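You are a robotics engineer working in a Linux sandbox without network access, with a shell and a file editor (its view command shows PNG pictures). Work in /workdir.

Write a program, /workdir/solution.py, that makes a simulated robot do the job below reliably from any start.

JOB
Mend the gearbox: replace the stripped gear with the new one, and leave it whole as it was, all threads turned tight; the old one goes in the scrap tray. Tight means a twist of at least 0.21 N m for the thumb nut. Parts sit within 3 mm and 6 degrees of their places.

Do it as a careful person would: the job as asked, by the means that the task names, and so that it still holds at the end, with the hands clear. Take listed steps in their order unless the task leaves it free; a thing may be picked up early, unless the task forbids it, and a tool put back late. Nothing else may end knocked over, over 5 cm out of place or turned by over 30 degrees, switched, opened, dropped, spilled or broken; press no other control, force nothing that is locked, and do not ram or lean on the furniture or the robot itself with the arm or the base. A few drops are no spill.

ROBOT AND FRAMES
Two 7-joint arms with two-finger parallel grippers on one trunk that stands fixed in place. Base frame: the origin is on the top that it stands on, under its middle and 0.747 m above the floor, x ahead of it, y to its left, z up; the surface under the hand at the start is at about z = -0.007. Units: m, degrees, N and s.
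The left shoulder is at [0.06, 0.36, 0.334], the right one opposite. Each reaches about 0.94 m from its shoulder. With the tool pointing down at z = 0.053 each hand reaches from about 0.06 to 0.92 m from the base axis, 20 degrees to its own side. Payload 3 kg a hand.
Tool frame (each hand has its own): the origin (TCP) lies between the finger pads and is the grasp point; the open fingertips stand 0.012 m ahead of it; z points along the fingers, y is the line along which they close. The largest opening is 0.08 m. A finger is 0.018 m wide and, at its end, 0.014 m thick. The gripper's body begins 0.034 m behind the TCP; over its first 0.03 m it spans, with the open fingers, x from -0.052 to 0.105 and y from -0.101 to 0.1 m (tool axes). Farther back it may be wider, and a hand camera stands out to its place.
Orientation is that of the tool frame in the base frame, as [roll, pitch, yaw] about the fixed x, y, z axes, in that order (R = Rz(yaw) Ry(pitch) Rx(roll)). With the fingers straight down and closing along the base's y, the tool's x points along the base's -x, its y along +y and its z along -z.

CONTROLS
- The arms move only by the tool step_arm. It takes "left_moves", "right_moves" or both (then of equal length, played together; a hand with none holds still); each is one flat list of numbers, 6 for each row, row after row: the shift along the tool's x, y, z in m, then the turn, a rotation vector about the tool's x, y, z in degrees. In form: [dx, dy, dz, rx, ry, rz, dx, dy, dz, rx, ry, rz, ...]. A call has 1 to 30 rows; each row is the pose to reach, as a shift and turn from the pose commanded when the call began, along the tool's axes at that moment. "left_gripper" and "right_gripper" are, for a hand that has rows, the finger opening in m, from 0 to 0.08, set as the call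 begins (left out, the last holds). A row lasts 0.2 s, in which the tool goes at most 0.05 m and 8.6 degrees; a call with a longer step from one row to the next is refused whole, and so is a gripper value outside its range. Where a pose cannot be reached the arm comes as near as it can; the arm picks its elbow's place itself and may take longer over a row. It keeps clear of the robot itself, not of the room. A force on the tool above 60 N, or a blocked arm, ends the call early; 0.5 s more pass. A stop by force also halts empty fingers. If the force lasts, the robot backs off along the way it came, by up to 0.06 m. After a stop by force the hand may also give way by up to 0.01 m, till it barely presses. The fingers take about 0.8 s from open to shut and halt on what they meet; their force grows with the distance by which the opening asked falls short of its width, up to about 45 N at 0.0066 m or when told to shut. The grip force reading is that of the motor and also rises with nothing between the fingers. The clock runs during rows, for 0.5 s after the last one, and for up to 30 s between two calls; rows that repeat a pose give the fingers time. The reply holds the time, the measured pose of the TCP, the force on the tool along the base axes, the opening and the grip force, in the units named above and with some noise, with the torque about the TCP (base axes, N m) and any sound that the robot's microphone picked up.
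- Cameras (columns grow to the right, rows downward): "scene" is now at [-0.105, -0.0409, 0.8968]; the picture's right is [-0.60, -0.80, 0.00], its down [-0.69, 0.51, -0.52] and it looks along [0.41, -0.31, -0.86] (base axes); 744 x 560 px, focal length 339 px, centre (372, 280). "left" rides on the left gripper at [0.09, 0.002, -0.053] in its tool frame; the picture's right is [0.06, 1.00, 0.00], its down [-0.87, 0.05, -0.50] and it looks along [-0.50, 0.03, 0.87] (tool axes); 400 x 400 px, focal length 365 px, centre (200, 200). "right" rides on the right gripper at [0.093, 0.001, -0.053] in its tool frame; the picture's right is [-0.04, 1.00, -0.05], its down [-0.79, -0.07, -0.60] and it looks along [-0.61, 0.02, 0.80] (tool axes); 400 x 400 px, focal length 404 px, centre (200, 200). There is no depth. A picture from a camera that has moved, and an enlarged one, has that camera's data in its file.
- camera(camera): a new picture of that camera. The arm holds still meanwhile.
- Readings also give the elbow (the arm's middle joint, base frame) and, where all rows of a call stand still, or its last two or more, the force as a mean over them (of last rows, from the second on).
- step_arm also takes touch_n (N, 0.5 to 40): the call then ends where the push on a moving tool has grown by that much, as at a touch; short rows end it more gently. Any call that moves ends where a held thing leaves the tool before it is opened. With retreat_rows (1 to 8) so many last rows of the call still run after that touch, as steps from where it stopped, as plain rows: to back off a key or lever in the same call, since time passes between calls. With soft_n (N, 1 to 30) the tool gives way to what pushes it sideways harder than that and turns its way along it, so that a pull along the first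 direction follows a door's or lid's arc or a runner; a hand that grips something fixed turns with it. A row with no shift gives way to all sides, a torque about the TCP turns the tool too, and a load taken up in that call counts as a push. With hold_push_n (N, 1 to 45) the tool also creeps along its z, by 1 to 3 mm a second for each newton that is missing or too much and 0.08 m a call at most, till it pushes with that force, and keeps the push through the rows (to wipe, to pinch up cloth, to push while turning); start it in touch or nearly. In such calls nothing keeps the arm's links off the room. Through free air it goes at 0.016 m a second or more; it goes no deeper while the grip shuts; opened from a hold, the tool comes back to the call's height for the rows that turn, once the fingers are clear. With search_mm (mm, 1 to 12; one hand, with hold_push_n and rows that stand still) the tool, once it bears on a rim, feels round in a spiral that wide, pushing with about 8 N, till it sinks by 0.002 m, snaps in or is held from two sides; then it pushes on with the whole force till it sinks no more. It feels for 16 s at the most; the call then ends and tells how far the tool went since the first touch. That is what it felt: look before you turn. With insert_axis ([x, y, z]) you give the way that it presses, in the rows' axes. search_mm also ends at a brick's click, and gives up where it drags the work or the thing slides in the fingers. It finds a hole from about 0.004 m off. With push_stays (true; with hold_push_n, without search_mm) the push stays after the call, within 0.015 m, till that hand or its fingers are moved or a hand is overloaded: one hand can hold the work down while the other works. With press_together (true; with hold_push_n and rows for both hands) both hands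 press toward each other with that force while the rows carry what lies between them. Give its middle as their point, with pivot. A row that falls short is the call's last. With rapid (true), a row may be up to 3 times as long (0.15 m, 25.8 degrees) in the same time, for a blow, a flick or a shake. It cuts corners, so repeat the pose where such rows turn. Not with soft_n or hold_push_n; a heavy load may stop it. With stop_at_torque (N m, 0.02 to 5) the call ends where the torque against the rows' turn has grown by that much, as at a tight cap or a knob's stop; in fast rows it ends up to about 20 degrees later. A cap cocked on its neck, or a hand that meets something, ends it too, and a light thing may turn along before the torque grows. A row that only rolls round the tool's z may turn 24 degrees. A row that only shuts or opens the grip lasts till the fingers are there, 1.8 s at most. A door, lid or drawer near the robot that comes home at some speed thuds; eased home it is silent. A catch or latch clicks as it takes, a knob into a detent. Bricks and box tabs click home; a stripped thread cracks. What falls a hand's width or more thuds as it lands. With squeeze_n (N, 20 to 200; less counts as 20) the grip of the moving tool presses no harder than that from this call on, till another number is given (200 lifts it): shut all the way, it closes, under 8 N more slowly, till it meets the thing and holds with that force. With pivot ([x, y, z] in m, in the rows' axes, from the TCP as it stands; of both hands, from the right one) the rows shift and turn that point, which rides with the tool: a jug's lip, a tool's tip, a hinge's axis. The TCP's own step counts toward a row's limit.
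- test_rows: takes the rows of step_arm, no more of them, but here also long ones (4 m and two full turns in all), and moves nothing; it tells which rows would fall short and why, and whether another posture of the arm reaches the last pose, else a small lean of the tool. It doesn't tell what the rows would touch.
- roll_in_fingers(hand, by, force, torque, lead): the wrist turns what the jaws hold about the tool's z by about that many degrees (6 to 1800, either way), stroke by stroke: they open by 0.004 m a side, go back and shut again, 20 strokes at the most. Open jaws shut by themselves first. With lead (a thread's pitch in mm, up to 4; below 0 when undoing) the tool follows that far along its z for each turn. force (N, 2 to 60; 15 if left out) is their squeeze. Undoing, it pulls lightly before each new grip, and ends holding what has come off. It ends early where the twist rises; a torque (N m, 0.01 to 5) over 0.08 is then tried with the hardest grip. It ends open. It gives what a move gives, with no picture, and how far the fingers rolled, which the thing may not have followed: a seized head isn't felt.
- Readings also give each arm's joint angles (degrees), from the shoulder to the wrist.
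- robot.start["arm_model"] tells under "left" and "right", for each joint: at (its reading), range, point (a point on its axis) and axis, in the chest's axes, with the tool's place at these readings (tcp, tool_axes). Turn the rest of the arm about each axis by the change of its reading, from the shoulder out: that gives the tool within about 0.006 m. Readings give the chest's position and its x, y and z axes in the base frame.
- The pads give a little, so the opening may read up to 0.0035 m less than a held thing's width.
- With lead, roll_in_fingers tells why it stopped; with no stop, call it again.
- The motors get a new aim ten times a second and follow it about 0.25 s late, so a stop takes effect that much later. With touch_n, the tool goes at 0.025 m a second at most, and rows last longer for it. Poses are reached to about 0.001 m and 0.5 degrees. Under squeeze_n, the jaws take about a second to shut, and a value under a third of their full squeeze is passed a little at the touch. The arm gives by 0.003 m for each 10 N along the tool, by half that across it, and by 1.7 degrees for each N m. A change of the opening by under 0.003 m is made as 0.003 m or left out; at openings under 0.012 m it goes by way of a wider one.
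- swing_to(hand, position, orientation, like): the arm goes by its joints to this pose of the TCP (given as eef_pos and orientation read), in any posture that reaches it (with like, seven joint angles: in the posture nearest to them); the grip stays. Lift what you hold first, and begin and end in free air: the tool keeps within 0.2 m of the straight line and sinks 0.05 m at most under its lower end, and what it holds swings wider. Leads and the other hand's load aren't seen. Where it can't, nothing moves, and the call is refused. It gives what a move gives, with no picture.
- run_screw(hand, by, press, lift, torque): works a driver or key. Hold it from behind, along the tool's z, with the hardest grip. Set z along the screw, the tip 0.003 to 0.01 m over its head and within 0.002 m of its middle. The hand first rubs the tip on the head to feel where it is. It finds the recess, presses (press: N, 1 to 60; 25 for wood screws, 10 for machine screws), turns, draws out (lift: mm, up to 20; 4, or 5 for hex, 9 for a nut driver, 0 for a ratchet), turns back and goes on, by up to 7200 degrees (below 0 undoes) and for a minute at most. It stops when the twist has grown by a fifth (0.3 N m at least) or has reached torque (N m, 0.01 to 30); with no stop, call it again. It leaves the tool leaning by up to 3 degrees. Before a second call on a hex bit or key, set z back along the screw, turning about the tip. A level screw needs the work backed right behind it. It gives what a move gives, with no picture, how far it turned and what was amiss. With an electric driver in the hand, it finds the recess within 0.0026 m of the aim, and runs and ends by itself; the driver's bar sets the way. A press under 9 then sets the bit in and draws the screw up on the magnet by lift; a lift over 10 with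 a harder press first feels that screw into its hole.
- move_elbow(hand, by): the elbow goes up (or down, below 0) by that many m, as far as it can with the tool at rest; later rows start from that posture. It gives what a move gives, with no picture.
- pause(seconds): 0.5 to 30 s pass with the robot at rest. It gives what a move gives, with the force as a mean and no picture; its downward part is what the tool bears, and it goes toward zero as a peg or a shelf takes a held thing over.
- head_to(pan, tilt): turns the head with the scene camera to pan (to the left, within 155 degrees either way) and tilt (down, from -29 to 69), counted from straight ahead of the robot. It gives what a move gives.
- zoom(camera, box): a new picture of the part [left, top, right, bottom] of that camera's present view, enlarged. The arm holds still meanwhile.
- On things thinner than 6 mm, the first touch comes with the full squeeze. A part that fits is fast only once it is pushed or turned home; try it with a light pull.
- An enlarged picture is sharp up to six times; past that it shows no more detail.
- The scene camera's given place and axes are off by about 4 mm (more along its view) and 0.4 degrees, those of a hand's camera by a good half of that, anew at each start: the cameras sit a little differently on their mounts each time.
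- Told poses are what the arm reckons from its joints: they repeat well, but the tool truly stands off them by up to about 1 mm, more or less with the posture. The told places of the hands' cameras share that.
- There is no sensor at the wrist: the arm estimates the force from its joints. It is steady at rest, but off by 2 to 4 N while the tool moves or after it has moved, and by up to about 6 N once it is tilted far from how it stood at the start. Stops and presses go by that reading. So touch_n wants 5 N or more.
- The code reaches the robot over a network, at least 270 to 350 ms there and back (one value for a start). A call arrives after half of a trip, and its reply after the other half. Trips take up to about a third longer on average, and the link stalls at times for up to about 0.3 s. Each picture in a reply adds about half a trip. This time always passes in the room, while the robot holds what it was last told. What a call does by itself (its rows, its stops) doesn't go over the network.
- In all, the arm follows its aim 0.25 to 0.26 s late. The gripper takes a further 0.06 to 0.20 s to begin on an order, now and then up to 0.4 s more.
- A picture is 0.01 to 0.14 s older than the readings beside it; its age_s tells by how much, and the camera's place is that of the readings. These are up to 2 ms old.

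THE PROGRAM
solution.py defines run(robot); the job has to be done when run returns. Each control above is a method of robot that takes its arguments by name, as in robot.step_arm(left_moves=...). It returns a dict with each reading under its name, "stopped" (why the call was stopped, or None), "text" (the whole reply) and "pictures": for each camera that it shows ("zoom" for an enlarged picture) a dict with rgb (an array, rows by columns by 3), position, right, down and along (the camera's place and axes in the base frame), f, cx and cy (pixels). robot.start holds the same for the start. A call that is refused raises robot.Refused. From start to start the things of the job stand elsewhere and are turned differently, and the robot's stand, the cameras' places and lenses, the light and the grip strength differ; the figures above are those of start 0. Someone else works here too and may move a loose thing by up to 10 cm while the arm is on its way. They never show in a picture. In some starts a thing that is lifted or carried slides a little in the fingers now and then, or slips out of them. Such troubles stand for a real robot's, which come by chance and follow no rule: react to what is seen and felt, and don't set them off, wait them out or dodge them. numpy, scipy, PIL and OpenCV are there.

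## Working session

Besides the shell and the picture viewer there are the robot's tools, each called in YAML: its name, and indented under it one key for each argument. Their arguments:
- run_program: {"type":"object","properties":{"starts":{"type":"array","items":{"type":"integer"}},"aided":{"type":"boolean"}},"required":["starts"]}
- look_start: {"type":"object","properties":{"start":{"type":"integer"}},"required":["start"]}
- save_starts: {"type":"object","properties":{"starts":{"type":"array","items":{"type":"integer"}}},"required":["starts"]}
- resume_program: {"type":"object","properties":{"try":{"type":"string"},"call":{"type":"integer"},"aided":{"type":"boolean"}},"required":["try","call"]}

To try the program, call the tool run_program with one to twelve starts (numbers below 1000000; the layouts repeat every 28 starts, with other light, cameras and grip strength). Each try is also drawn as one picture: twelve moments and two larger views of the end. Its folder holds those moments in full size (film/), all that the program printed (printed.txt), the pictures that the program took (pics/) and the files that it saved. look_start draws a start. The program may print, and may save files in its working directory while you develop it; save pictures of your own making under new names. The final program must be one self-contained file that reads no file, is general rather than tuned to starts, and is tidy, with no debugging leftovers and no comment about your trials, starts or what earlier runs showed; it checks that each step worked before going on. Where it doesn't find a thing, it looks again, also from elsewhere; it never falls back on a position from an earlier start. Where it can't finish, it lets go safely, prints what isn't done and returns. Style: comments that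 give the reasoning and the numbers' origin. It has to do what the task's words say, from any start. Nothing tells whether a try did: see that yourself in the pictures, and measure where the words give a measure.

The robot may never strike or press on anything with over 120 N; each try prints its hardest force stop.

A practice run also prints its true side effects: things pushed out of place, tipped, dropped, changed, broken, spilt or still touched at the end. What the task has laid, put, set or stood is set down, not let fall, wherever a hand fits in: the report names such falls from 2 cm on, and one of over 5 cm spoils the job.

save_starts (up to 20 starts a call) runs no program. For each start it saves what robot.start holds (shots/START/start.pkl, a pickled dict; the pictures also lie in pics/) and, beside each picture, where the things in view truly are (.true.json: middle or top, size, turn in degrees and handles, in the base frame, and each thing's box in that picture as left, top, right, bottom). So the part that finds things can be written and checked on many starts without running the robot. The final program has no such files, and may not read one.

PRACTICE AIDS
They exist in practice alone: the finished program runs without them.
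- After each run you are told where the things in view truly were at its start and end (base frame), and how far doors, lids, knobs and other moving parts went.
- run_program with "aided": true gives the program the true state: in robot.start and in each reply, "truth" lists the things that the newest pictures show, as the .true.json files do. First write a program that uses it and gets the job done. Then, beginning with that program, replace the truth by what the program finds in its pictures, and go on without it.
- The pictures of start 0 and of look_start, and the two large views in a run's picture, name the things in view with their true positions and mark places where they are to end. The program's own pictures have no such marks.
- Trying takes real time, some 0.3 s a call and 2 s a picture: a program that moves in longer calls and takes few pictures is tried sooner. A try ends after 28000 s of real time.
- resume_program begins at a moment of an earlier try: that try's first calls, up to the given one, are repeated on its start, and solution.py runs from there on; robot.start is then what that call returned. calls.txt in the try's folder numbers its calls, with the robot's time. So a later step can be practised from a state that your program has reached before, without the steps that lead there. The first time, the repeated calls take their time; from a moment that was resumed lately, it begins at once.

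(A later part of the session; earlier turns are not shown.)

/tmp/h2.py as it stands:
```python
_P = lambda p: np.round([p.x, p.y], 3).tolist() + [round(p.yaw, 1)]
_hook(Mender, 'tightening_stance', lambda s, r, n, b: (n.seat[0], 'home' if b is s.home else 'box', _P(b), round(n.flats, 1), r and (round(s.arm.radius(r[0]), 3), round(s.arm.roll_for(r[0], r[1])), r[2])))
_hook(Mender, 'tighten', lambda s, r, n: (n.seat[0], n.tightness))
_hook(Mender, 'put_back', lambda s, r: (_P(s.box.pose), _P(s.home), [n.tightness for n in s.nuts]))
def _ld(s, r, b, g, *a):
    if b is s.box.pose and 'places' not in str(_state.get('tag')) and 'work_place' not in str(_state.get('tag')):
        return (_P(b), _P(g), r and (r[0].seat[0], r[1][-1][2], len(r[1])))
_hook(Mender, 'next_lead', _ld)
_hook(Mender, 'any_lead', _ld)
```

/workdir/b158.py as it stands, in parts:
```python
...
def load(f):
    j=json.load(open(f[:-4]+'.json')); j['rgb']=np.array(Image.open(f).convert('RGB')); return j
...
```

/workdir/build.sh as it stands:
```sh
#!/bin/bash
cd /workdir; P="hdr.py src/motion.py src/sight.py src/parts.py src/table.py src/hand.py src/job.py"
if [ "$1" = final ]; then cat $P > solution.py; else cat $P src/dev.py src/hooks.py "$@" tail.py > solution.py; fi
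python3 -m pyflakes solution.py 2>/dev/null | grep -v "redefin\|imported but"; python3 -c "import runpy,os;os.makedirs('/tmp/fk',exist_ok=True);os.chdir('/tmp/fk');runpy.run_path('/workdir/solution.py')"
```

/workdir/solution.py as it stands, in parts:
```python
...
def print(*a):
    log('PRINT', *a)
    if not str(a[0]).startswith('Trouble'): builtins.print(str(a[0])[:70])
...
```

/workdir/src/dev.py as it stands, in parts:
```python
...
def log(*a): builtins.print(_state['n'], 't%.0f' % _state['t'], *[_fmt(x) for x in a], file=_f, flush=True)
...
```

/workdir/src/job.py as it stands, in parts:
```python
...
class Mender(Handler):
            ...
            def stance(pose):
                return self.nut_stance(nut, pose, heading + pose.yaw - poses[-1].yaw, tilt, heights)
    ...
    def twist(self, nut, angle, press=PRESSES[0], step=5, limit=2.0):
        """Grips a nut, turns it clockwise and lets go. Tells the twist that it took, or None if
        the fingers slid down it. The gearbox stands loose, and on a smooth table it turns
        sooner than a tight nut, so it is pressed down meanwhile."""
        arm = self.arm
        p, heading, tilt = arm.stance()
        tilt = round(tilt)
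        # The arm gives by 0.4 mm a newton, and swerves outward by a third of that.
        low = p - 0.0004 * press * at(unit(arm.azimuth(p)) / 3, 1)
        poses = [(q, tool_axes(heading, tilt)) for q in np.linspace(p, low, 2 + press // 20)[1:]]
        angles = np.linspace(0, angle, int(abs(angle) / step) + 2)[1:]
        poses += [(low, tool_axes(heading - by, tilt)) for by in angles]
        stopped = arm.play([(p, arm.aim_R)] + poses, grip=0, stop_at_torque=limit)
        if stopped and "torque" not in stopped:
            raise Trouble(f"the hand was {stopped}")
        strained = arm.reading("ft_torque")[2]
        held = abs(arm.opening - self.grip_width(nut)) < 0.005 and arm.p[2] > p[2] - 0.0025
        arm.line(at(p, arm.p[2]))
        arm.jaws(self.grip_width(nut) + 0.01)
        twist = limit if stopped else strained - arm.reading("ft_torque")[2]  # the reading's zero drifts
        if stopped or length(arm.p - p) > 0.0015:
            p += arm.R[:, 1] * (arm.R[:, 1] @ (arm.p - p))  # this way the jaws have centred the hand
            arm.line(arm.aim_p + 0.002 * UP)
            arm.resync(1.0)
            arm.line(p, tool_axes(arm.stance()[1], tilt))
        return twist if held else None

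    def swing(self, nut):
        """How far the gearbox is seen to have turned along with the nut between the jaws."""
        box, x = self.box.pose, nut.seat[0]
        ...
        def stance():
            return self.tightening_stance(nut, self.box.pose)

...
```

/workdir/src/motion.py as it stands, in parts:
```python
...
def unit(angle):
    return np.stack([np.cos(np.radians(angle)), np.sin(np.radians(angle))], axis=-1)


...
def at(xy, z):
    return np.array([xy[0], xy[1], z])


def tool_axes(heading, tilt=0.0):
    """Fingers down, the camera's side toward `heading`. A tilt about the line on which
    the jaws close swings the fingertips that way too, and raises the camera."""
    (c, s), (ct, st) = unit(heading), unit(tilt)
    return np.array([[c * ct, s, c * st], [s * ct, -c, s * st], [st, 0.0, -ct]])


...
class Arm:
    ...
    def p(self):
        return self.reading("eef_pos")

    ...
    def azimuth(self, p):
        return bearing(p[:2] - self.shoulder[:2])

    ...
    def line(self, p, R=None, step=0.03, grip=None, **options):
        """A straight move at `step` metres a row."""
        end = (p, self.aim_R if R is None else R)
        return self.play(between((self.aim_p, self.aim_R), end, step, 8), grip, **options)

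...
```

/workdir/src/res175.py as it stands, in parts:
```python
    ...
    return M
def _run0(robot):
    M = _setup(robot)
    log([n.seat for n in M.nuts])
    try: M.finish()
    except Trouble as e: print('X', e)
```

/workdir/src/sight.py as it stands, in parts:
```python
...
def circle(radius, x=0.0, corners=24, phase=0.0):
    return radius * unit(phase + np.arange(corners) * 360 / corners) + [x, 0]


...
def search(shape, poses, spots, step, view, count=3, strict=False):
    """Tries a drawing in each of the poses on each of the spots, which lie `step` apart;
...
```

```bash
cd /workdir; python3 -c "
import pickle; s=pickle.load(open('shots/175/start.pkl','rb')); print(list(s['pictures']))"; grep -n "start.pkl" solution.py runs/052_start175/solution.py | cut -c1-160; cat runs/052_start175/log.txt | cut -c1-160 | head -20
```

```text
['scene', 'right', 'left']
solution.py:2410:    now = robot.start; robot.start = pickle.load(open('/workdir/shots/175/start.pkl', 'rb'))
runs/052_start175/solution.py:2410:    now = robot.start; robot.start = pickle.load(open('/workdir/shots/175/start.pkl', 'rb'))
0 t0 Traceback (most recent call last):
  File "solution.py", line 2441, in run
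    try: _run0(Spy(robot))
         ~~~~~^^^^^^^^^^^^
  File "solution.py", line 2310, in run
    Mender(robot).mend()
    ~~~~~~^^^^^^^
  File "solution.py", line 1412, in __init__
    super().__init__(robot)
    ~~~~~~~~~~~~~~~~^^^^^^^
  File "solution.py", line 934, in __init__
    self.arms = [Arm(robot, side, readings) for side in ("right", "left")]
                 ~~~^^^^^^^^^^^^^^^^^^^^^^^
  File "solution.py", line 91, in __init__
    camera = robot.start["pictures"][side]
             ~~~~~~~~~~~~~~~~~~~~~~~^^^^^^
KeyError: 'left'
```

```bash
cd /workdir && sed -i 's/^def _run0(robot):/def run(robot):/' src/res175.py && ./build.sh /tmp/h2.py src/res175.py && echo built
```

```text
built
```

resume_program:
  try: "048_start175"
  call: 654
  aided: true

```text
start 175: the program ran to its end; ended at 1587 s after 174 calls; force stops 0; side effects: none; picture: runs/053_start175/film.png
truly, at the start (base frame, m): gearbox housing middle [0.265, -0.357, 0.044], turned -155.0 degrees; step gear middle [0.279, -0.351, 0.049], turned -155.0 degrees; new gear middle [0.342, -0.505, 0.007], turned 144.0 degrees; gear bridge middle [0.265, -0.357, 0.072], turned -155.0 degrees; thumb nut middle [0.334, -0.325, 0.086], turned 80.0 degrees; stripped gear middle [0.246, -0.366, 0.054], turned -155.0 degrees; gearbox leaflet middle [0.583, -0.268, 0.121], turned -89.0 degrees
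truly, at the end (base frame, m): gearbox housing middle [0.384, -0.427, 0.044], turned -106.0 degrees; step gear middle [0.389, -0.412, 0.049], turned -106.0 degrees; new gear middle [0.378, -0.447, 0.054], turned -106.0 degrees; gear bridge middle [0.384, -0.426, 0.071], turned -105.0 degrees; thumb nut middle [0.405, -0.354, 0.085], turned 58.0 degrees; thumb nut middle [0.364, -0.499, 0.085], turned 39.0 degrees; stripped gear middle [0.363, -0.631, 0.011], turned 179.0 degrees; scrap tray top [0.363, -0.631, 0.001], turned -85.0 degrees; motor pinion middle [0.397, -0.381, 0.038], turned to -0.0 degrees (shut 0.0, open 360.0); gearbox leaflet middle [0.583, -0.268, 0.121], turned -89.0 degrees; scrap tray middle [0.363, -0.631, 0.011], turned -85.0 degrees
truly, parts that move: motor pinion turns from 0 (shut) to 360 (open) degrees: -0 at the start, -0 to -0 on the way, -0 at the end
X
```

```bash
cd /workdir && cut -c1-130 runs/053_start175/log.txt | grep -v refine | head -60
```

```text
32 t1308 measure_box gearbox err[-0.4 0.3 0.4] yaw0.0 lean0/0 0.9933 [0.189,0.09,0.094] [-0.0011,0.0042,0.0015,-0.0443,0.178,0.055
32 t1308 [[-0.076,0.0809],[0.076,0.0809]]
36 t1328 next_lead [0.402,-0.357,-96.7] [0.265,-0.357,-155] [0.076,50,29]
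36 t1328 next_lead [0.402,-0.357,-96.7] [0.265,-0.357,-155] [0.076,50,29]
46 t1354 tightening_stance 0.076 home [0.265,-0.357,-155] -4 [0.139,-12,50]
46 t1354 walk 0.0018
46 t1354 put_back [0.264,-0.356,-154.8] [0.265,-0.357,-155] [0.4,0]
46 t1354 tightening_stance 0.076 box [0.264,-0.356,-154.8] -4 [0.138,-12,50]
46 t1354 tightening_stance 0.076 box [0.264,-0.356,-154.8] -4 [0.138,-12,50]
46 t1354 tightening_stance 0.076 box [0.264,-0.356,-154.8] -4 [0.138,-12,50]
54 t1369 twist 0.28 2.5 [16] T(thumb nut [0.195,-0.388,0.085] y4.0 t0) -155
59 t1375 twist None 2.5 [23] T(thumb nut [0.195,-0.388,0.085] y3.0 t0) -155
62 t1379 twist 0.23 2.5 [16] T(thumb nut [0.195,-0.388,0.085] y2.0 t0) -155
65 t1382 twist 0.26 2.5 [16] T(thumb nut [0.195,-0.388,0.085] y2.0 t0) -155
70 t1388 twist 0.23 2.5 [16] T(thumb nut [0.195,-0.388,0.085] y2.0 t0) -155
73 t1393 twist 0.12 2.5 [16] T(thumb nut [0.195,-0.388,0.085] y2.0 t0) -155
76 t1397 twist 0.12 2.5 [16] T(thumb nut [0.195,-0.388,0.085] y2.0 t0) -155
79 t1401 twist 0.06 2.5 [16] T(thumb nut [0.195,-0.388,0.085] y1.0 t0) -155
82 t1405 twist 0.08 2.5 [16] T(thumb nut [0.195,-0.388,0.085] y-1.0 t0) -155
85 t1409 twist 0.09 2.5 [16] T(thumb nut [0.195,-0.388,0.085] y-3.0 t0) -155
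88 t1414 twist -0.02 2.5 [16] T(thumb nut [0.195,-0.388,0.085] y-5.0 t0) -155
91 t1418 twist 0.03 2.5 [16] T(thumb nut [0.195,-0.388,0.085] y-8.0 t0) -155
91 t1418 draw_tight 0 16
97 t1429 work_place right 0 [0.12,-0.075,0,50]
97 t1429 next_lead [0.264,-0.355,-155.1] [0.384,-0.43,-105.1] [0.076,50,29]
107 t1456 next_lead [0.36,-0.429,-90.8] [0.384,-0.43,-105.1] [-0.076,10,7]
117 t1480 tightening_stance -0.076 home [0.265,-0.357,-155] 0 [0.275,18,15]
117 t1480 walk 0.0045
145 t1528 measure_box gearbox err[0.5 0.7 0.4] yaw0.5 lean0/0 0.9916 [0.189,0.09,0.094] [-0.0014,0.004,0.0019,-0.1038,0.1841,0.054
158 t1562 twist 0.23 22.5 [] T(thumb nut [0.364,-0.499,0.085] y40.0 t0) -106
159 t1562 swing False 0 0.52 -106 -105.5
162 t1567 twist 0.35 2.5 [16] T(thumb nut [0.364,-0.499,0.085] y40.0 t0) -106
165 t1571 twist 0.38 2.5 [16] T(thumb nut [0.364,-0.499,0.085] y40.0 t0) -106
168 t1575 twist 0.32 2.5 [16] T(thumb nut [0.364,-0.499,0.085] y39.0 t0) -106
168 t1575 draw_tight 0.32 16
169 t1575 swing False 0 0.52 -106 -105.5
174 t1586 tighten 0.076 0.32
174 t1586 PRINT X a thumb nut does not get tight
```

```bash
cd /workdir && awk '$1>=50 && $1<=91' runs/053_start175/trace.txt | sed -E "s/step_arm \{'right_moves':\(([0-9]+),[^)]*\)/\1/; s/'right_gripper'/g/; s/'stop_at_torque':2.0//; s/ \[\]$//" | cut -c1-190; for s in 203 175; do echo == $s; grep -E " twist | draw_tight" runs/049_start$s/log.txt | sed -E 's/T\(thumb nut \[([0-9.]+),[^]]*\]/\1/; s/ t[0-9]+\)?//g' | tail -32 | tr '\n' ';'; done
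```

```text
50 1364.0 3,g:0.0,} [0.1954,-0.3889,0.0953] [-179.9,-49.9,153.9] [1.0,-1.3,21.5] [0.03,-0.08,0.45] 0.0282 24.1 [-15.8,-1.6,-2.7,169.0,6.3,62.5,2.0]
51 1365.0 1} [0.1954,-0.3887,0.0953] [-179.9,-49.9,153.8] [-1.6,-5.7,1.9] [-0.19,0.03,0.3] 0.0282 23.9 [-15.9,-1.7,-2.8,169.0,6.4,62.5,2.0]
52 1366.7 1,g:0.039} [0.1953,-0.3887,0.0952] [180.0,-50.0,153.9] [-0.8,-0.7,1.6] [0.01,-0.13,0.17] 0.0392 0.1 [-15.9,-1.7,-2.7,169.0,6.4,62.5,2.0]
53 1367.7 1} [0.1953,-0.3887,0.0972] [-180.0,-49.9,153.9] [-0.9,-0.2,1.0] [-0.09,-0.1,0.17] 0.0392 0.0 [-15.9,-2.2,-2.8,169.1,6.3,63.0,2.0]
54 1368.7 1} [0.1953,-0.3887,0.0971] [-180.0,-50.0,153.9] [-0.9,-0.2,1.0] [-0.1,-0.1,0.18] 0.0392 0.1 [-15.9,-2.2,-2.8,169.1,6.3,63.0,2.0]
55 1370.5 4,g:0.0,} [0.1949,-0.3884,0.0931] [180.0,-49.9,151.8] [-0.9,0.2,22.6] [-0.18,-0.31,0.56] 0.0286 24.3 [-16.3,-1.2,-3.3,169.1,7.4,61.9,2.1]
56 1371.5 1} [0.1949,-0.3884,0.0931] [-180.0,-49.9,151.5] [-2.3,0.7,1.6] [0.02,-0.39,0.42] 0.0284 24.0 [-16.4,-1.2,-3.3,169.2,7.5,61.9,2.1]
57 1372.7 1,g:0.039} [0.1959,-0.3883,0.0928] [180.0,-49.9,151.0] [-0.8,-0.6,1.3] [-0.14,-0.17,0.19] 0.0394 0.0 [-16.5,-1.1,-3.4,169.0,7.9,61.9,2.2]
58 1373.7 1} [0.1958,-0.3884,0.0949] [180.0,-49.9,151.0] [-1.9,-1.1,1.7] [-0.12,-0.28,0.11] 0.0394 0.2 [-16.5,-1.7,-3.5,169.1,7.8,62.3,2.3]
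59 1374.8 1} [0.1961,-0.3874,0.0976] [180.0,-49.9,151.0] [-0.2,-0.7,-0.6] [-0.05,0.09,0.21] 0.0394 0.1 [-16.4,-2.4,-3.4,169.2,7.8,62.9,2.5]
60 1376.4 3,g:0.0,} [0.1951,-0.3878,0.0957] [-180.0,-50.1,149.2] [1.4,0.3,24.3] [-0.26,-0.07,0.52] 0.0286 23.9 [-16.9,-1.8,-3.9,169.2,8.5,62.6,2.6]
61 1377.4 1} [0.1951,-0.3878,0.0957] [-179.9,-50.1,149.0] [0.0,0.9,2.2] [0.01,-0.28,0.48] 0.0286 24.3 [-16.9,-1.9,-3.9,169.3,8.6,62.6,2.7]
62 1378.6 1,g:0.039} [0.195,-0.3879,0.0956] [-179.9,-50.1,148.5] [-0.2,0.5,2.1] [-0.22,-0.07,0.29] 0.0385 0.1 [-17.0,-1.9,-4.1,169.3,8.8,62.5,2.7]
63 1380.3 3,g:0.0,} [0.195,-0.3878,0.0946] [-179.9,-50.1,146.6] [0.1,0.7,24.9] [-0.29,-0.31,0.4] 0.0288 23.7 [-17.4,-1.6,-4.6,169.4,9.7,62.2,2.9]
64 1381.3 1} [0.195,-0.3878,0.0946] [-179.9,-50.1,146.4] [-1.6,-0.4,3.8] [-0.34,-0.25,0.12] 0.0288 24.2 [-17.4,-1.7,-4.6,169.4,9.8,62.2,3.0]
65 1382.5 1,g:0.039} [0.1949,-0.388,0.0956] [-179.9,-50.1,145.9] [-1.3,0.2,1.4] [-0.22,-0.19,0.14] 0.0387 0.0 [-17.6,-2.0,-4.7,169.5,10.0,62.4,3.1]
66 1384.1 3,g:0.0,} [0.195,-0.388,0.0933] [180.0,-50.2,144.1] [1.2,1.7,19.2] [-0.39,-0.1,0.54] 0.029 24.1 [-18.0,-1.5,-5.2,169.6,11.0,61.8,3.1]
67 1385.1 1} [0.195,-0.3879,0.0933] [-180.0,-50.2,144.0] [-0.9,2.0,2.2] [-0.31,-0.21,0.7] 0.029 23.9 [-18.0,-1.5,-5.2,169.6,11.1,61.8,3.1]
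68 1386.3 1,g:0.039} [0.195,-0.3879,0.0932] [180.0,-50.2,143.7] [-1.3,0.9,2.0] [-0.38,-0.17,0.31] 0.0389 0.1 [-18.0,-1.5,-5.3,169.6,11.2,61.8,3.2]
69 1387.3 1} [0.1949,-0.3881,0.0955] [180.0,-50.2,143.7] [-0.9,1.4,2.1] [-0.4,-0.17,0.39] 0.0389 0.0 [-18.1,-2.1,-5.3,169.7,11.0,62.2,3.3]
70 1388.3 1} [0.1961,-0.3878,0.0953] [180.0,-50.2,143.7] [-0.7,0.1,2.5] [-0.38,-0.17,0.33] 0.0389 0.2 [-18.0,-1.9,-5.3,169.5,11.1,62.3,3.3]
71 1390.1 3,g:0.0,} [0.1958,-0.3882,0.0938] [179.9,-50.0,141.3] [0.7,-0.4,24.9] [-0.19,-0.2,0.39] 0.0293 23.4 [-18.6,-1.8,-5.9,169.8,12.2,61.7,3.5]
72 1391.2 1} [0.1958,-0.3882,0.0938] [180.0,-50.0,141.2] [-0.6,-0.5,2.2] [-0.42,0.01,0.43] 0.0293 23.6 [-18.6,-1.9,-5.9,169.9,12.2,61.7,3.6]
73 1392.8 1,g:0.039} [0.1957,-0.3882,0.0938] [-180.0,-50.0,141.1] [-1.3,-0.3,1.9] [-0.26,-0.22,0.27] 0.0392 0.0 [-18.6,-1.9,-5.9,169.9,12.2,61.7,3.6]
74 1394.4 3,g:0.0,} [0.1958,-0.3886,0.0932] [179.9,-50.1,139.1] [-0.6,-0.3,24.6] [-0.1,-0.2,0.22] 0.0295 24.8 [-19.1,-1.7,-6.5,169.9,13.3,61.5,3.7]
75 1395.4 1} [0.1958,-0.3886,0.0932] [180.0,-50.1,139.0] [-3.1,-2.3,1.9] [-0.3,0.02,0.08] 0.0293 24.2 [-19.1,-1.7,-6.5,170.0,13.3,61.5,3.7]
76 1396.6 1,g:0.039} [0.1958,-0.3887,0.0931] [180.0,-50.1,138.4] [-2.6,-1.4,1.8] [-0.09,-0.23,0.1] 0.0392 0.0 [-19.2,-1.8,-6.6,170.0,13.5,61.4,3.8]
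77 1398.4 3,g:0.0,} [0.1959,-0.3886,0.092] [180.0,-50.3,136.5] [-1.2,-1.8,24.0] [0.01,-0.1,0.22] 0.0295 24.2 [-19.7,-1.4,-7.1,170.0,14.5,61.2,3.9]
78 1399.4 1} [0.1959,-0.3886,0.0921] [-180.0,-50.2,136.4] [-1.5,-5.2,0.9] [0.13,-0.05,0.23] 0.0293 24.1 [-19.7,-1.5,-7.1,170.1,14.6,61.2,3.9]
79 1400.7 1,g:0.039} [0.1961,-0.3884,0.0922] [180.0,-50.2,135.9] [-1.9,0.3,0.6] [-0.09,-0.14,0.16] 0.0394 0.2 [-19.8,-1.7,-7.2,170.2,14.8,61.1,4.0]
80 1402.3 3,g:0.0,} [0.1959,-0.3887,0.092] [179.9,-50.3,134.1] [0.2,2.0,25.9] [-0.07,-0.11,0.18] 0.0293 24.0 [-20.2,-1.6,-7.8,170.3,15.7,61.0,4.1]
81 1403.3 1} [0.1959,-0.3887,0.092] [179.9,-50.3,134.0] [-2.6,-3.2,0.9] [0.08,-0.08,0.23] 0.0293 24.0 [-20.2,-1.7,-7.8,170.4,15.7,61.0,4.2]
82 1404.6 1,g:0.039} [0.1958,-0.388,0.0921] [179.9,-50.2,133.5] [-2.0,-0.2,2.6] [-0.15,-0.28,0.1] 0.0394 0.0 [-20.2,-1.8,-7.8,170.5,16.0,61.0,4.3]
83 1406.2 3,g:0.0,} [0.1954,-0.3884,0.092] [179.8,-50.4,131.6] [-2.5,0.0,27.9] [-0.04,-0.17,0.26] 0.0293 24.6 [-20.7,-1.8,-8.4,170.7,16.9,60.8,4.3]
84 1407.2 1} [0.1954,-0.3884,0.092] [179.8,-50.3,131.5] [-3.0,-1.6,3.7] [0.0,-0.4,0.19] 0.0293 24.0 [-20.8,-1.9,-8.4,170.8,16.9,60.8,4.4]
85 1408.9 1,g:0.039} [0.1953,-0.3884,0.092] [179.8,-50.3,131.5] [-0.6,-0.8,1.8] [-0.05,-0.1,0.17] 0.0394 0.0 [-20.8,-2.0,-8.4,170.8,16.9,60.8,4.4]
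86 1410.5 3,g:0.0,} [0.1953,-0.3884,0.092] [179.8,-50.2,129.3] [-1.6,-0.9,28.2] [0.06,-0.2,0.06] 0.0293 23.7 [-21.3,-2.2,-9.0,171.1,17.9,60.5,4.6]
87 1411.5 1} [0.1953,-0.3884,0.092] [179.8,-50.1,129.2] [-5.1,-4.0,2.1] [0.1,-0.18,0.02] 0.0293 24.2 [-21.3,-2.3,-9.0,171.2,18.0,60.5,4.7]
88 1413.5 1,g:0.039} [0.1953,-0.3884,0.092] [179.8,-50.1,129.2] [-0.6,-0.6,2.9] [-0.23,-0.16,0.08] 0.0394 0.2 [-21.2,-2.3,-9.0,171.2,18.0,60.5,4.7]
89 1415.3 3,g:0.0,} [0.1953,-0.3885,0.0919] [179.6,-50.1,126.6] [-0.6,0.1,27.2] [0.16,-0.15,0.22] 0.0293 23.9 [-21.9,-2.5,-9.7,171.6,19.3,60.2,4.9]
90 1416.4 1} [0.1953,-0.3884,0.092] [179.7,-50.0,126.5] [-1.0,-1.8,1.3] [0.27,-0.22,0.16] 0.0293 23.9 [-21.9,-2.7,-9.7,171.7,19.3,60.1,5.0]
91 1417.6 1,g:0.039} [0.1963,-0.3884,0.092] [179.7,-50.0,126.5] [-0.2,-0.3,1.1] [-0.02,-0.02,0.19] 0.0394 0.0 [-21.8,-2.6,-9.7,171.5,19.4,60.2,5.1]
== 203
549 twist 0.02 22.5 [] 0.39 y86.0 -100;553 twist 0.02 22.5 [] 0.39 y63.0 -100;557 twist -0.02 22.5 [] 0.39 y41.0 -100;562 twist 0.01 22.5 [] 0.391 y18.0 -100;566 twist 0.01 22.5 [] 0.391 y-5.0 -100;570 twist 0.01 22.5 [] 0.391 y-27.0 -100;574 twist 0 22.5 [] 0.391 y-49.0 -100;578 twist 0.01 22.5 [] 0.391 y-72.0 -100;582 twist 0 22.5 [] 0.391 y-95.0 -100;587 twist -0.01 22.5 [] 0.39 y-118.0 -100;591 twist 0.01 22.5 [] 0.391 y-140.0 -100;595 twist 0.03 22.5 [] 0.391 y-163.0 -100;599 twist 0.03 22.5 [] 0.391 y175.0 -100;603 twist 0 22.5 [] 0.391 y152.0 -100;607 twist 0.02 22.5 [] 0.391 y130.0 -100;612 twist 0.02 22.5 [] 0.391 y107.0 -100;616 twist 0.01 22.5 [] 0.391 y85.0 -100;622 twist 0.25 22.5 [] 0.391 y80.0 -100;626 twist 0.36 2.5 [30] 0.39 y78.0 -100;629 twist 0.37 2.5 [30] 0.39 y76.0 -100;632 twist -0.2 2.5 [30] 0.389 y73.0 -100;635 twist 0.4 2.5 [30] 0.389 y71.0 -100;638 twist 0.19 2.5 [30] 0.389 y69.0 -100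;641 twist 0.28 2.5 [30] 0.389 y66.0 -101;644 twist 0.25 2.5 [30] 0.388 y64.0 -102;647 twist 0.09 2.5 [30] 0.389 y62.0 -102;650 twist 0.59 2.5 [30] 0.389 y59.0 -104;650 draw_tight 0.59 30;687 twist 0.86 2.5 [30] 0.335 y4.0 -156;687 draw_tight 0.86 30;696 twist 0.9 2.5 [30] 0.196 y5.0 -156;696 draw_tight 0.9 30;== 175
548 twist 0 22.5 [] 0.39 y74.0 -98;552 twist 0 22.5 [] 0.39 y52.0 -98;556 twist 0.06 22.5 [] 0.39 y30.0 -98;561 twist 0.02 22.5 [] 0.39 y7.0 -98;565 twist -0.02 22.5 [] 0.39 y-15.0 -98;569 twist 0.01 22.5 [] 0.39 y-38.0 -98;573 twist 0.06 22.5 [] 0.39 y-60.0 -98;577 twist 0.01 22.5 [] 0.39 y-82.0 -98;581 twist 0.01 22.5 [] 0.39 y-105.0 -98;585 twist 0 22.5 [] 0.39 y-127.0 -98;589 twist 0.03 22.5 [] 0.39 y-150.0 -98;594 twist 0.01 22.5 [] 0.39 y-172.0 -98;598 twist 0 22.5 [] 0.39 y165.0 -98;602 twist -0.03 22.5 [] 0.39 y143.0 -98;606 twist -0.03 22.5 [] 0.39 y120.0 -98;610 twist 0.02 22.5 [] 0.39 y98.0 -98;616 twist 0.25 22.5 [] 0.39 y76.0 -98;620 twist 0.34 2.5 [9] 0.39 y74.0 -98;623 twist 0.27 2.5 [9] 0.39 y72.0 -98;626 twist 0.54 2.5 [16] 0.39 y70.0 -98;626 draw_tight 0.54 16;663 twist 0.33 2.5 [16] 0.333 y8.0 -156;666 twist 0.46 2.5 [16] 0.333 y7.0 -156;669 twist 0.34 2.5 [16] 0.333 y7.0 -156;669 draw_tight 0.34 16;678 twist 0.32 2.5 [16] 0.194 y11.0 -156;683 twist None 2.5 [23] 0.194 y8.0 -156;688 twist 0.28 2.5 [16] 0.194 y8.0 -156;693 twist 0.35 2.5 [16] 0.194 y8.0 -156;698 twist 0.27 2.5 [16] 0.194 y7.0 -156;703 twist 0.31 2.5 [16] 0.194 y7.0 -156;703 draw_tight 0.31 16;
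```

```bash
cd /workdir && grep -n "def grip_point" -A14 src/hand.py; grep -n "def grip_width" -A8 src/hand.py; grep -n "NUT\b\|NUT_SEAT =\|STUD_TOP =\|BRIDGE =" src/parts.py | head; grep -n "thumb nut" src/hand.py; sed -n 75,96p src/hand.py
```

```text
351:    def grip_point(self, part, pose, tilt):
352-        """The TCP's place, such that the fingertips' lowest corner is at the part's `foot`:
353-        6 mm under the middle of what they grip."""
354-        middle = pose.on(0, 0.004 if self.by_rim(part, pose) else part.foot + 0.006).p
355-        tips = np.abs(unit(tilt)) @ [0.012, 0.009]
356-        return at(middle, max(middle[2] - 0.006 * pose.size, part.bottom(pose) + 0.002) + tips)
357-
358-    def grip_width(self, part):
359-        return part.pose.size * (2 * part.radius if self.by_rim(part, part.pose) else part.width)
360-
361-    def grip_opening(self, part, bold=False):
362-        return self.grip_width(part) + (0.006 if bold else 0.012)
363-
364-    def grasp(self, part, tilts=TILTS, bold=False):
365-        """A stance that takes a loose part with room for the hand, or None: the least tilted one
358:    def grip_width(self, part):
359-        return part.pose.size * (2 * part.radius if self.by_rim(part, part.pose) else part.width)
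360-
361-    def grip_opening(self, part, bold=False):
362-        return self.grip_width(part) + (0.006 if bold else 0.012)
363-
364-    def grasp(self, part, tilts=TILTS, bold=False):
365-        """A stance that takes a loose part with room for the hand, or None: the least tilted one
366-        of those from which it can be left nearest to upright."""
7:STUD_X, STUD_TOP = 0.076, 0.094
9:HOUSING_TOP, GEAR_SEAT, BRIDGE_SEAT, NUT_SEAT = 0.0342, 0.0453, 0.0685, 0.0809
71:HOUSING, BRIDGE, GEAR, NUT = draw_housing(), draw_bridge(), draw_gear(), draw_nut()
74:         .add(BRIDGE, 0, BRIDGE_SEAT).add(NUT, STUD_X, NUT_SEAT).add(NUT, -STUD_X, NUT_SEAT))
81:        self.nuts = [Part("thumb nut", NUT, circle(0.015, 0, 12), 0.016, 30, seat=(x, NUT_SEAT), width=0.029,
        readings = dict(robot.start)
        self.arms = [Arm(robot, side, readings) for side in ("right", "left")]
        self.table = Table()
        self.box = Thing("gearbox", WHOLE, oblong(0.095, 0.045), HOUSING_TOP, 360)
        self.tray = Thing("tray", TRAY, oblong(0.055, 0.055), TRAY_RIM, 90)
        self.nuts = [Part("thumb nut", NUT, circle(0.015, 0, 12), 0.016, 30, seat=(x, NUT_SEAT), width=0.029,
                          foot=0.0045, rests={0: 28, 38: 70, 90: 108, 180: 180}) for x in (-STUD_X, STUD_X)]
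        self.bridge = Part("bridge", BRIDGE, oblong(0.09, 0.013), 0.012, 360,
                           seat=(0, BRIDGE_SEAT), width=0.026, foot=0.002, rests={0: 180})
        self.old_gear, self.new_gear = [
            Part(name, GEAR, circle(0.0275, 0, 12), 0.022, TOOTH, seat=(SHAFT_X, GEAR_SEAT), width=0.02,
                 foot=0.011, rests={0: 70, 90: 0, 142: 143, 180: 180}, fitted=fitted)
            for name, fitted in (("stripped gear", True), ("new gear", False))]
        self.parts = [*self.nuts, self.bridge, self.old_gear, self.new_gear]
        self.held = self.held_width = self.hold = self.hold_seen = None
        self.unreached = []
        self.bumped = False  # into something, since it last looked round
        self.leeway = dict(z=0.005)  # in what a picture tells, until the camera's mount is measured

    # ---- room to move
```

```bash
cd /workdir && cat > tw.py <<'EOF'
import glob,re,numpy as np,cv2
rows=[]
for f in sorted(glob.glob('runs/0[345]*/log.txt')):
    if int(f[5:8])<35: continue
    seq=[]; 
    for l in open(f):
        m=re.search(r' twist (\S+) (\S+) \[(.*?)\] T\(thumb nut \[(.*?)\] y(\S+) t\S+\) (\S+)',l)
        if m and m[6]!='None':
            seq.append((None if m[1]=='None' else float(m[1]),float(m[2]),m[3],float(m[5])-float(m[6]),float(m[6])))
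        elif ' draw_tight ' in l:
            k=len(seq)
            while k and seq[k-1][1]==2.5: k-=1
            rows.append((f[5:-8],seq[max(k-2,0):k],seq[k:])); seq=[]
W=lambda a:(a+180)%360-180
im=np.full((500,1100,3),255,np.uint8); X=lambda a:int((215-a)*10); Y=lambda t:int(400-t*380)
for t in(0,.21,.5,1): cv2.line(im,(0,Y(t)),(1100,Y(t)),(200,200,200)); cv2.putText(im,str(t),(2,Y(t)),0,.4,(0,0,0))
for a in range(110,216,10): cv2.putText(im,str(a),(X(a)-10,495),0,.4,(0,0,0))
D=[]
for r,pre,s in rows:
    prev=pre[-1] if pre else None
    for q in pre:
        if q[0] is not None and q[1]==22.5: cv2.circle(im,(X(q[3]%360),Y(q[0])),2,(0,160,0),-1)
    for q in s:
        if q[0] is not None:
            moved=prev is not None and W(prev[3]-q[3])>=2
            cv2.circle(im,(X(q[3]%360+np.random.uniform(-.4,.4)),Y(q[0])),2,(255,0,0) if moved else (0,0,255),-1)
            if moved: D.append((q[3]%360,q[0],float(q[2])))
        prev=q
cv2.imwrite('v/tw.png',im); D=np.array(D); print(len(rows),len(D))
for a in range(200,110,-6):
    d=D[(D[:,0]<=a)&(D[:,0]>a-6)]
    if len(d): print(a,len(d),'%.2f %.2f'%(d[:,1].mean(),d[:,1].std()))
E=np.array([s[-1][3]%360 for r,p,s in rows if s]); print(np.percentile(E,[0,1,5,25,50,75,95,99,100]))
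EOF
python3 tw.py
```

```text
452 690
200 17 0.32 0.13
194 14 0.37 0.22
188 23 0.19 0.16
182 26 0.32 0.17
176 26 0.29 0.22
170 29 0.30 0.19
164 17 0.30 0.21
158 15 0.26 0.19
152 16 0.23 0.20
146 13 0.30 0.22
140 17 0.23 0.19
134 14 0.35 0.16
128 18 0.21 0.21
122 23 0.31 0.16
116 15 0.34 0.21
[  1.     9.55  29.55 113.   172.   242.25 329.9  353.98 359.  ]
```

View /workdir/v/tw.png

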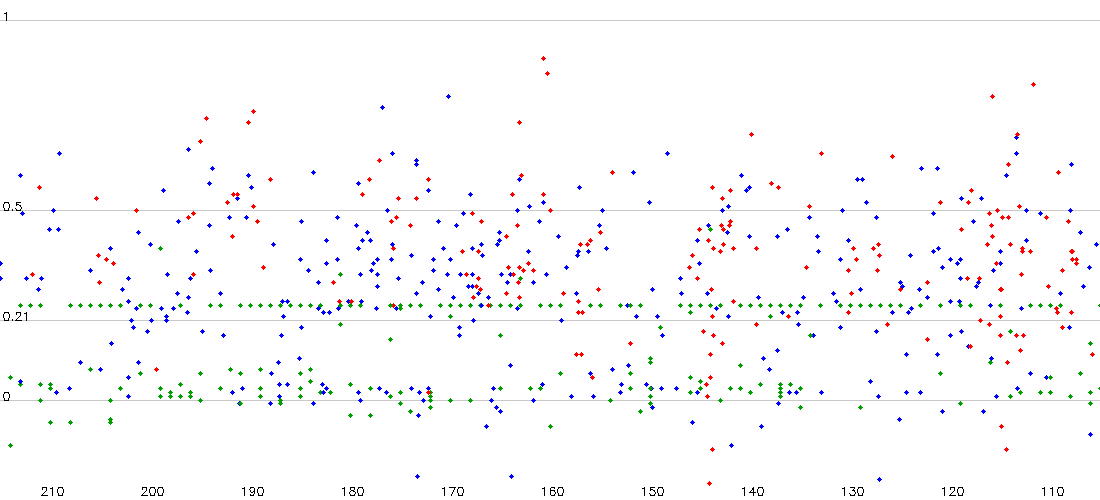

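```bash
cd /workdir && cat >> tw.py <<'EOF'
print('aligned'); D=[]
for r,pre,s in rows:
    if not pre or pre[-1][1]!=22.5 or not s or (len(s)==1 and (s[0][0] or 0)<0.13): continue
    prev=pre[-1]
    for i,q in enumerate(s):
        if q[0] is not None: D.append((W(pre[-1][3]-q[3]),q[0],W(prev[3]-q[3]),float(q[2]),i))
        prev=q
D=np.array(D)
for a in range(-2,30,2):
    d=D[(D[:,0]>=a)&(D[:,0]<a+2)]; m=d[d[:,2]>=2]
    if len(m): print(a,len(d),'all %.2f'%d[:,1].mean(),'| moving',len(m),'%.2f sd %.2f'%(m[:,1].mean(),m[:,1].std()))
for p in(9,16,23,30):
    d=D[(D[:,3]==p)&(D[:,4]==0)]; print('first twist, press',p,len(d),np.round(np.percentile(d[:,1],[10,50,90]),2))
print('long ones')
for r,pre,s in rows:
    if len(s)>=9: print(r,'run' if pre and pre[-1][1]==22.5 else 'again',' '.join('%s@%d/%s'%(q[0],W(s[0][3]-q[3]),q[2]) for q in s),'box',W(s[-1][4]-s[0][4]))
EOF
python3 tw.py | sed -n '/aligned/,$p' | cut -c1-210
```

```text
aligned
2 133 all 0.29 | moving 116 0.28 sd 0.09
4 118 all 0.32 | moving 106 0.31 sd 0.12
6 109 all 0.34 | moving 87 0.35 sd 0.14
8 68 all 0.37 | moving 61 0.38 sd 0.13
10 29 all 0.40 | moving 28 0.39 sd 0.15
12 9 all 0.39 | moving 8 0.37 sd 0.15
14 8 all 0.49 | moving 7 0.52 sd 0.10
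16 6 all 0.32 | moving 4 0.23 sd 0.09
18 1 all 0.35 | moving 1 0.35 sd 0.00
first twist, press 9 69 [0.18 0.27 0.38]
first twist, press 16 15 [0.22 0.28 0.38]
first twist, press 23 20 [0.19 0.3  0.39]
first twist, press 30 21 [0.22 0.32 0.4 ]
long ones
038_start113 again None@0/23 0.22@0/16 0.12@0/16 0.01@0/16 0.04@0/16 0.06@0/16 -0.13@0/16 -0.22@0/16 0.17@0/16 0.18@-1/16 0.29@0/16 0.15@1/16 box 0.0
041_start124 run 0.35@0/30 0.12@1/30 0.04@3/30 0.41@3/30 0.3@4/30 0.08@3/30 0.06@4/30 0.17@4/30 0.16@5/30 0.19@5/30 0.41@5/30 0.38@5/30 box -22.0
041_start132 again 0.24@0/23 None@0/30 0.36@0/23 0.22@1/23 0.14@1/23 0.26@2/23 0.28@4/23 0.19@7/23 0.3@9/23 -0.08@11/23 0.29@13/23 0.2@15/23 box 0.0
041_start132 again None@0/30 0.06@0/23 0.1@0/23 0.0@0/23 -0.08@0/23 0.18@0/23 0.23@2/23 0.12@3/23 0.32@5/23 0.18@8/23 0.42@10/23 0.2@12/23 box 0.0
049_start203 run 0.36@0/30 0.37@2/30 -0.2@5/30 0.4@7/30 0.19@9/30 0.28@11/30 0.25@12/30 0.09@14/30 0.59@15/30 box -4.0
053_start175 again 0.28@0/16 None@1/23 0.23@2/16 0.26@2/16 0.23@2/16 0.12@2/16 0.12@2/16 0.06@3/16 0.08@5/16 0.09@7/16 -0.02@9/16 0.03@12/16 box 0.0
```

```bash
cd /workdir && cat > tw2.py <<'EOF'
import glob,re,numpy as np,sys
D=[];N=[]
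for f in sorted(glob.glob('runs/0[3456]*/log.txt')):
    if not int(sys.argv[1])<=int(f[5:8])<=int(sys.argv[2]): continue
    tr={}
    for l in open(f[:-7]+'trace.txt'):
        w=l.split()
        if w[2]=='step_arm':
            try: tr[int(w[0])]=(w[3],*[eval(x) for x in w[4:9]])
            except Exception: pass
    z0=None
    for l in open(f):
        if ' draw_tight ' in l: z0=None
        m=re.search(r'^(\d+) \S+ twist (\S+) 2.5 \[(.*?)\]',l)
        if m:
            n=int(m[1])
            while 'stop_at_torque' not in tr[n][0]: n-=1
            k=max(i for i in tr if i<n); z0=z0 or tr[k][1][2]
            D.append((abs(tr[n][2][1]),float(m[3]),1000*(tr[k][1][2]-tr[n][1][2]),1000*(z0-tr[n][1][2]),tr[n][3][2]-tr[k][3][2],np.nan if m[2]=='None' else float(m[2]))); N.append(f[5:-8])
D=np.array(D)
for lo,hi in((0,5),(5,28),(28,70)):
    for p in(2,9,16,23,30):
        d=D[(D[:,0]>=lo)&(D[:,0]<hi)&(D[:,1]==p)]
        if len(d): print('tilt',lo,'press',p,'n',len(d),'drop',np.round(np.percentile(d[:,2],[10,50,90]),1),'force',np.round(np.percentile(d[:,4],[10,50,90])),'twist',np.round(np.nanpercentile(d[:,5],[10,50,90]),2))
for lo,hi in((0,5),(5,70)):
    for a in range(0,7):
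        d=D[(D[:,0]>=lo)&(D[:,0]<hi)&(D[:,3]>=a-(a==0))&(D[:,3]<a+1)&~np.isnan(D[:,5])]
        if len(d): print('tilt',lo,'crept',a,'n',len(d),np.round(np.percentile(d[:,5],[10,50,90]),2))
print(sorted({n for n,d in zip(N,D) if d[0]>28}))
EOF
python3 tw2.py 35 53; awk '$1>=600' runs/041_start132/log.txt | grep -E " twist .* 2.5 |draw_tight|Trouble| walk" | cut -c1-95 | tail -45
```

```text
tilt 0 press 9 n 190 drop [-0.2  0.   0.1] force [ 6. 10. 12.] twist [-0.    0.1   0.38]
tilt 0 press 16 n 129 drop [-0.1  0.   0.1] force [14. 16. 19.] twist [0.02 0.3  0.52]
tilt 0 press 23 n 181 drop [-0.1  0.   0.4] force [21. 24. 28.] twist [-0.    0.31  0.48]
tilt 0 press 30 n 310 drop [-0.1  0.1  0.6] force [27. 32. 38.] twist [0.02 0.33 0.54]
tilt 5 press 9 n 1 drop [-0.2 -0.2 -0.2] force [6. 6. 6.] twist [0.15 0.15 0.15]
tilt 5 press 16 n 24 drop [-0.1  0.3  0.6] force [15. 18. 20.] twist [0.32 0.46 0.57]
tilt 5 press 23 n 68 drop [0.  0.4 1.3] force [22. 26. 29.] twist [0.16 0.38 0.54]
tilt 5 press 30 n 77 drop [0.  0.2 2.2] force [28. 35. 39.] twist [0.27 0.46 0.73]
tilt 28 press 16 n 40 drop [0.2 1.2 2.2] force [19. 22. 25.] twist [0.03 0.26 0.45]
tilt 28 press 23 n 23 drop [0.1 1.1 3.9] force [22. 28. 37.] twist [0.43 0.53 0.62]
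tilt 28 press 30 n 24 drop [-0.1  0.1  3.5] force [34. 44. 51.] twist [0.35 0.52 0.64]
tilt 0 crept 0 n 745 [0.01 0.27 0.48]
tilt 0 crept 1 n 42 [0.09 0.37 0.6 ]
tilt 0 crept 2 n 11 [0.16 0.38 0.54]
tilt 0 crept 3 n 1 [0.37 0.37 0.37]
tilt 5 crept 0 n 122 [0.33 0.5  0.65]
tilt 5 crept 1 n 46 [0.24 0.4  0.53]
tilt 5 crept 2 n 32 [0.15 0.32 0.57]
tilt 5 crept 3 n 17 [-0.08  0.26  0.36]
tilt 5 crept 4 n 11 [0.06 0.18 0.42]
tilt 5 crept 5 n 2 [-0.2  -0.1   0.01]
tilt 5 crept 6 n 1 [0.17 0.17 0.17]
['035_start35', '035_start63', '036_start41', '036_start46', '036_start63', '037_start102', '037_start109', '038_start101', '038_start113', '038_start118', '038_start119', '040_start102', '041_start125', '041_start129', '041_start130', '043_start141', '049_start175', '049_start203', '049_start231', '049_start259', '053_start175']
1360 t2687 PRINT Trouble in leaving the gearbox in its place, with its nuts tight: the gearbox 
1413 t2796 walk 0.0007
1420 t2812 twist 0.38 2.5 [30] T(thumb nut [0.398,-0.256,0.082] y13.0 t0) -114
1423 t2816 twist 0.64 2.5 [30] T(thumb nut [0.398,-0.256,0.082] y12.0 t0) -114
1423 t2816 draw_tight True 30
1437 t2842 twist None 2.5 [30] T(thumb nut [0.34,-0.387,0.082] y-51.0 t0) -114
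1440 t2847 twist 0.06 2.5 [23] T(thumb nut [0.34,-0.387,0.082] y-51.0 t0) -114
1443 t2851 twist 0.1 2.5 [23] T(thumb nut [0.34,-0.387,0.082] y-51.0 t0) -114
1446 t2855 twist 0 2.5 [23] T(thumb nut [0.34,-0.387,0.082] y-51.0 t0) -114
1449 t2859 twist -0.08 2.5 [23] T(thumb nut [0.34,-0.387,0.082] y-51.0 t0) -114
1452 t2864 twist 0.18 2.5 [23] T(thumb nut [0.34,-0.387,0.082] y-51.0 t0) -114
1455 t2868 twist 0.23 2.5 [23] T(thumb nut [0.34,-0.387,0.082] y-53.0 t0) -114
1458 t2872 twist 0.12 2.5 [23] T(thumb nut [0.34,-0.387,0.082] y-54.0 t0) -114
1461 t2876 twist 0.32 2.5 [23] T(thumb nut [0.34,-0.387,0.082] y-56.0 t0) -114
1464 t2881 twist 0.18 2.5 [23] T(thumb nut [0.34,-0.387,0.082] y-59.0 t0) -114
1467 t2885 twist 0.42 2.5 [23] T(thumb nut [0.34,-0.387,0.082] y-61.0 t0) -114
1470 t2889 twist 0.2 2.5 [23] T(thumb nut [0.34,-0.387,0.082] y-63.0 t0) -114
1470 t2889 draw_tight False 30
1491 t2933 walk 0.0045
1536 t3020 twist 0.05 2.5 [30] T(thumb nut [0.394,-0.38,0.082] y-45.0 t0) -96
1536 t3020 draw_tight False 30
1547 t3034 twist 0.2 2.5 [30] T(thumb nut [0.394,-0.38,0.082] y-45.0 t0) -96
1552 t3040 twist -0.02 2.5 [30] T(thumb nut [0.394,-0.38,0.082] y-45.0 t0) -96
1552 t3040 draw_tight False 30
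1561 t3052 twist 0.23 2.5 [30] T(thumb nut [0.393,-0.38,0.082] y-45.0 t0) -96
1564 t3056 twist 0.11 2.5 [30] T(thumb nut [0.393,-0.38,0.082] y-45.0 t0) -96
1567 t3060 twist 0.18 2.5 [30] T(thumb nut [0.393,-0.38,0.082] y-45.0 t0) -96
1570 t3065 twist 0.35 2.5 [30] T(thumb nut [0.392,-0.38,0.082] y-45.0 t0) -96
1573 t3069 twist 0.02 2.5 [30] T(thumb nut [0.392,-0.38,0.082] y-45.0 t0) -96
1576 t3074 twist 0.06 2.5 [30] T(thumb nut [0.392,-0.38,0.082] y-45.0 t0) -96
1579 t3078 twist 0.53 2.5 [30] T(thumb nut [0.392,-0.38,0.082] y-45.0 t0) -96
1584 t3086 twist 0.58 2.5 [30] T(thumb nut [0.392,-0.38,0.082] y-46.0 t0) -96
1584 t3086 draw_tight True 30
1590 t3095 PRINT Trouble in leaving the gearbox in its place, with its nuts tight: the gearbox 
1630 t3175 walk 0.0014
1637 t3190 twist 0.2 2.5 [30] T(thumb nut [0.398,-0.254,0.082] y12.0 t0) -114
1640 t3195 twist 0.29 2.5 [30] T(thumb nut [0.398,-0.254,0.082] y11.0 t0) -114
1643 t3199 twist 0.61 2.5 [30] T(thumb nut [0.398,-0.254,0.082] y9.0 t0) -114
1643 t3199 draw_tight True 30
1657 t3226 twist 0.28 2.5 [30] T(thumb nut [0.34,-0.385,0.082] y-63.0 t0) -114
1662 t3233 twist None 2.5 [30] T(thumb nut [0.34,-0.386,0.082] y-63.0 t0) -114
1665 t3237 twist 0.37 2.5 [23] T(thumb nut [0.339,-0.386,0.082] y-63.0 t0) -114
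1668 t3242 twist 0.32 2.5 [23] T(thumb nut [0.339,-0.386,0.082] y-63.0 t0) -114
1671 t3246 twist 0.31 2.5 [23] T(thumb nut [0.339,-0.386,0.082] y-63.0 t0) -114
1671 t3246 draw_tight True 23
```

```bash
cd /workdir && python3 - <<'EOF'
s=open('src/job.py').read()
a="""        # The arm gives by 0.4 mm a newton, and swerves outward by a third of that.
        low = p - 0.0004 * press * at(unit(arm.azimuth(p)) / 3, 1)
"""
b="""        # The arm gives by 0.4 mm a newton along the tool and by half that across it, and swerves outward by a third.
        low = p - press * (unit(tilt) ** 2 @ [0.0004, 0.0002]) * at(unit(arm.azimuth(p)) / 3, 1)
"""
assert a in s; s=s.replace(a,b)
a="""            arm.line(p, tool_axes(arm.stance()[1], tilt))
        return twist if held else None
"""
b="""            arm.line(p, tool_axes(arm.stance()[1], tilt))
        elif arm.aim_p[2] < p[2] - 0.0003:  # slides would add up, till the pads had little hold on the rim
            arm.line(p)
        return twist if held else None
"""
assert a in s; s=s.replace(a,b)
open('src/job.py','w').write(s)
EOF
./build.sh /tmp/h2.py src/res175.py && echo ok
```

```text
ok
```

resume_program:
  try: "048_start175"
  call: 654
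  aided: true

```text
start 175: the program ran to its end; ended at 1609 s after 193 calls; force stops 0; side effects: none; picture: runs/054_start175/film.png
truly, at the start (base frame, m): gearbox housing middle [0.265, -0.357, 0.044], turned -155.0 degrees; step gear middle [0.279, -0.351, 0.049], turned -155.0 degrees; new gear middle [0.342, -0.505, 0.007], turned 144.0 degrees; gear bridge middle [0.265, -0.357, 0.072], turned -155.0 degrees; thumb nut middle [0.334, -0.325, 0.086], turned 80.0 degrees; stripped gear middle [0.246, -0.366, 0.054], turned -155.0 degrees; gearbox leaflet middle [0.583, -0.268, 0.121], turned -89.0 degrees
truly, at the end (base frame, m): gearbox housing middle [0.384, -0.426, 0.044], turned -106.0 degrees; step gear middle [0.388, -0.412, 0.049], turned -106.0 degrees; new gear middle [0.378, -0.447, 0.054], turned -106.0 degrees; gear bridge middle [0.384, -0.426, 0.071], turned -106.0 degrees; thumb nut middle [0.405, -0.354, 0.085], turned 58.0 degrees; thumb nut middle [0.363, -0.499, 0.085], turned 44.0 degrees; stripped gear middle [0.363, -0.631, 0.011], turned 179.0 degrees; scrap tray top [0.363, -0.631, 0.001], turned -85.0 degrees; motor pinion middle [0.397, -0.38, 0.038], turned to -0.0 degrees (shut 0.0, open 360.0); gearbox leaflet middle [0.583, -0.268, 0.121], turned -89.0 degrees; scrap tray middle [0.363, -0.631, 0.011], turned -85.0 degrees
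truly, parts that move: motor pinion turns from 0 (shut) to 360 (open) degrees: -0 at the start, -0 to -0 on the way, -0 at the end
X
```

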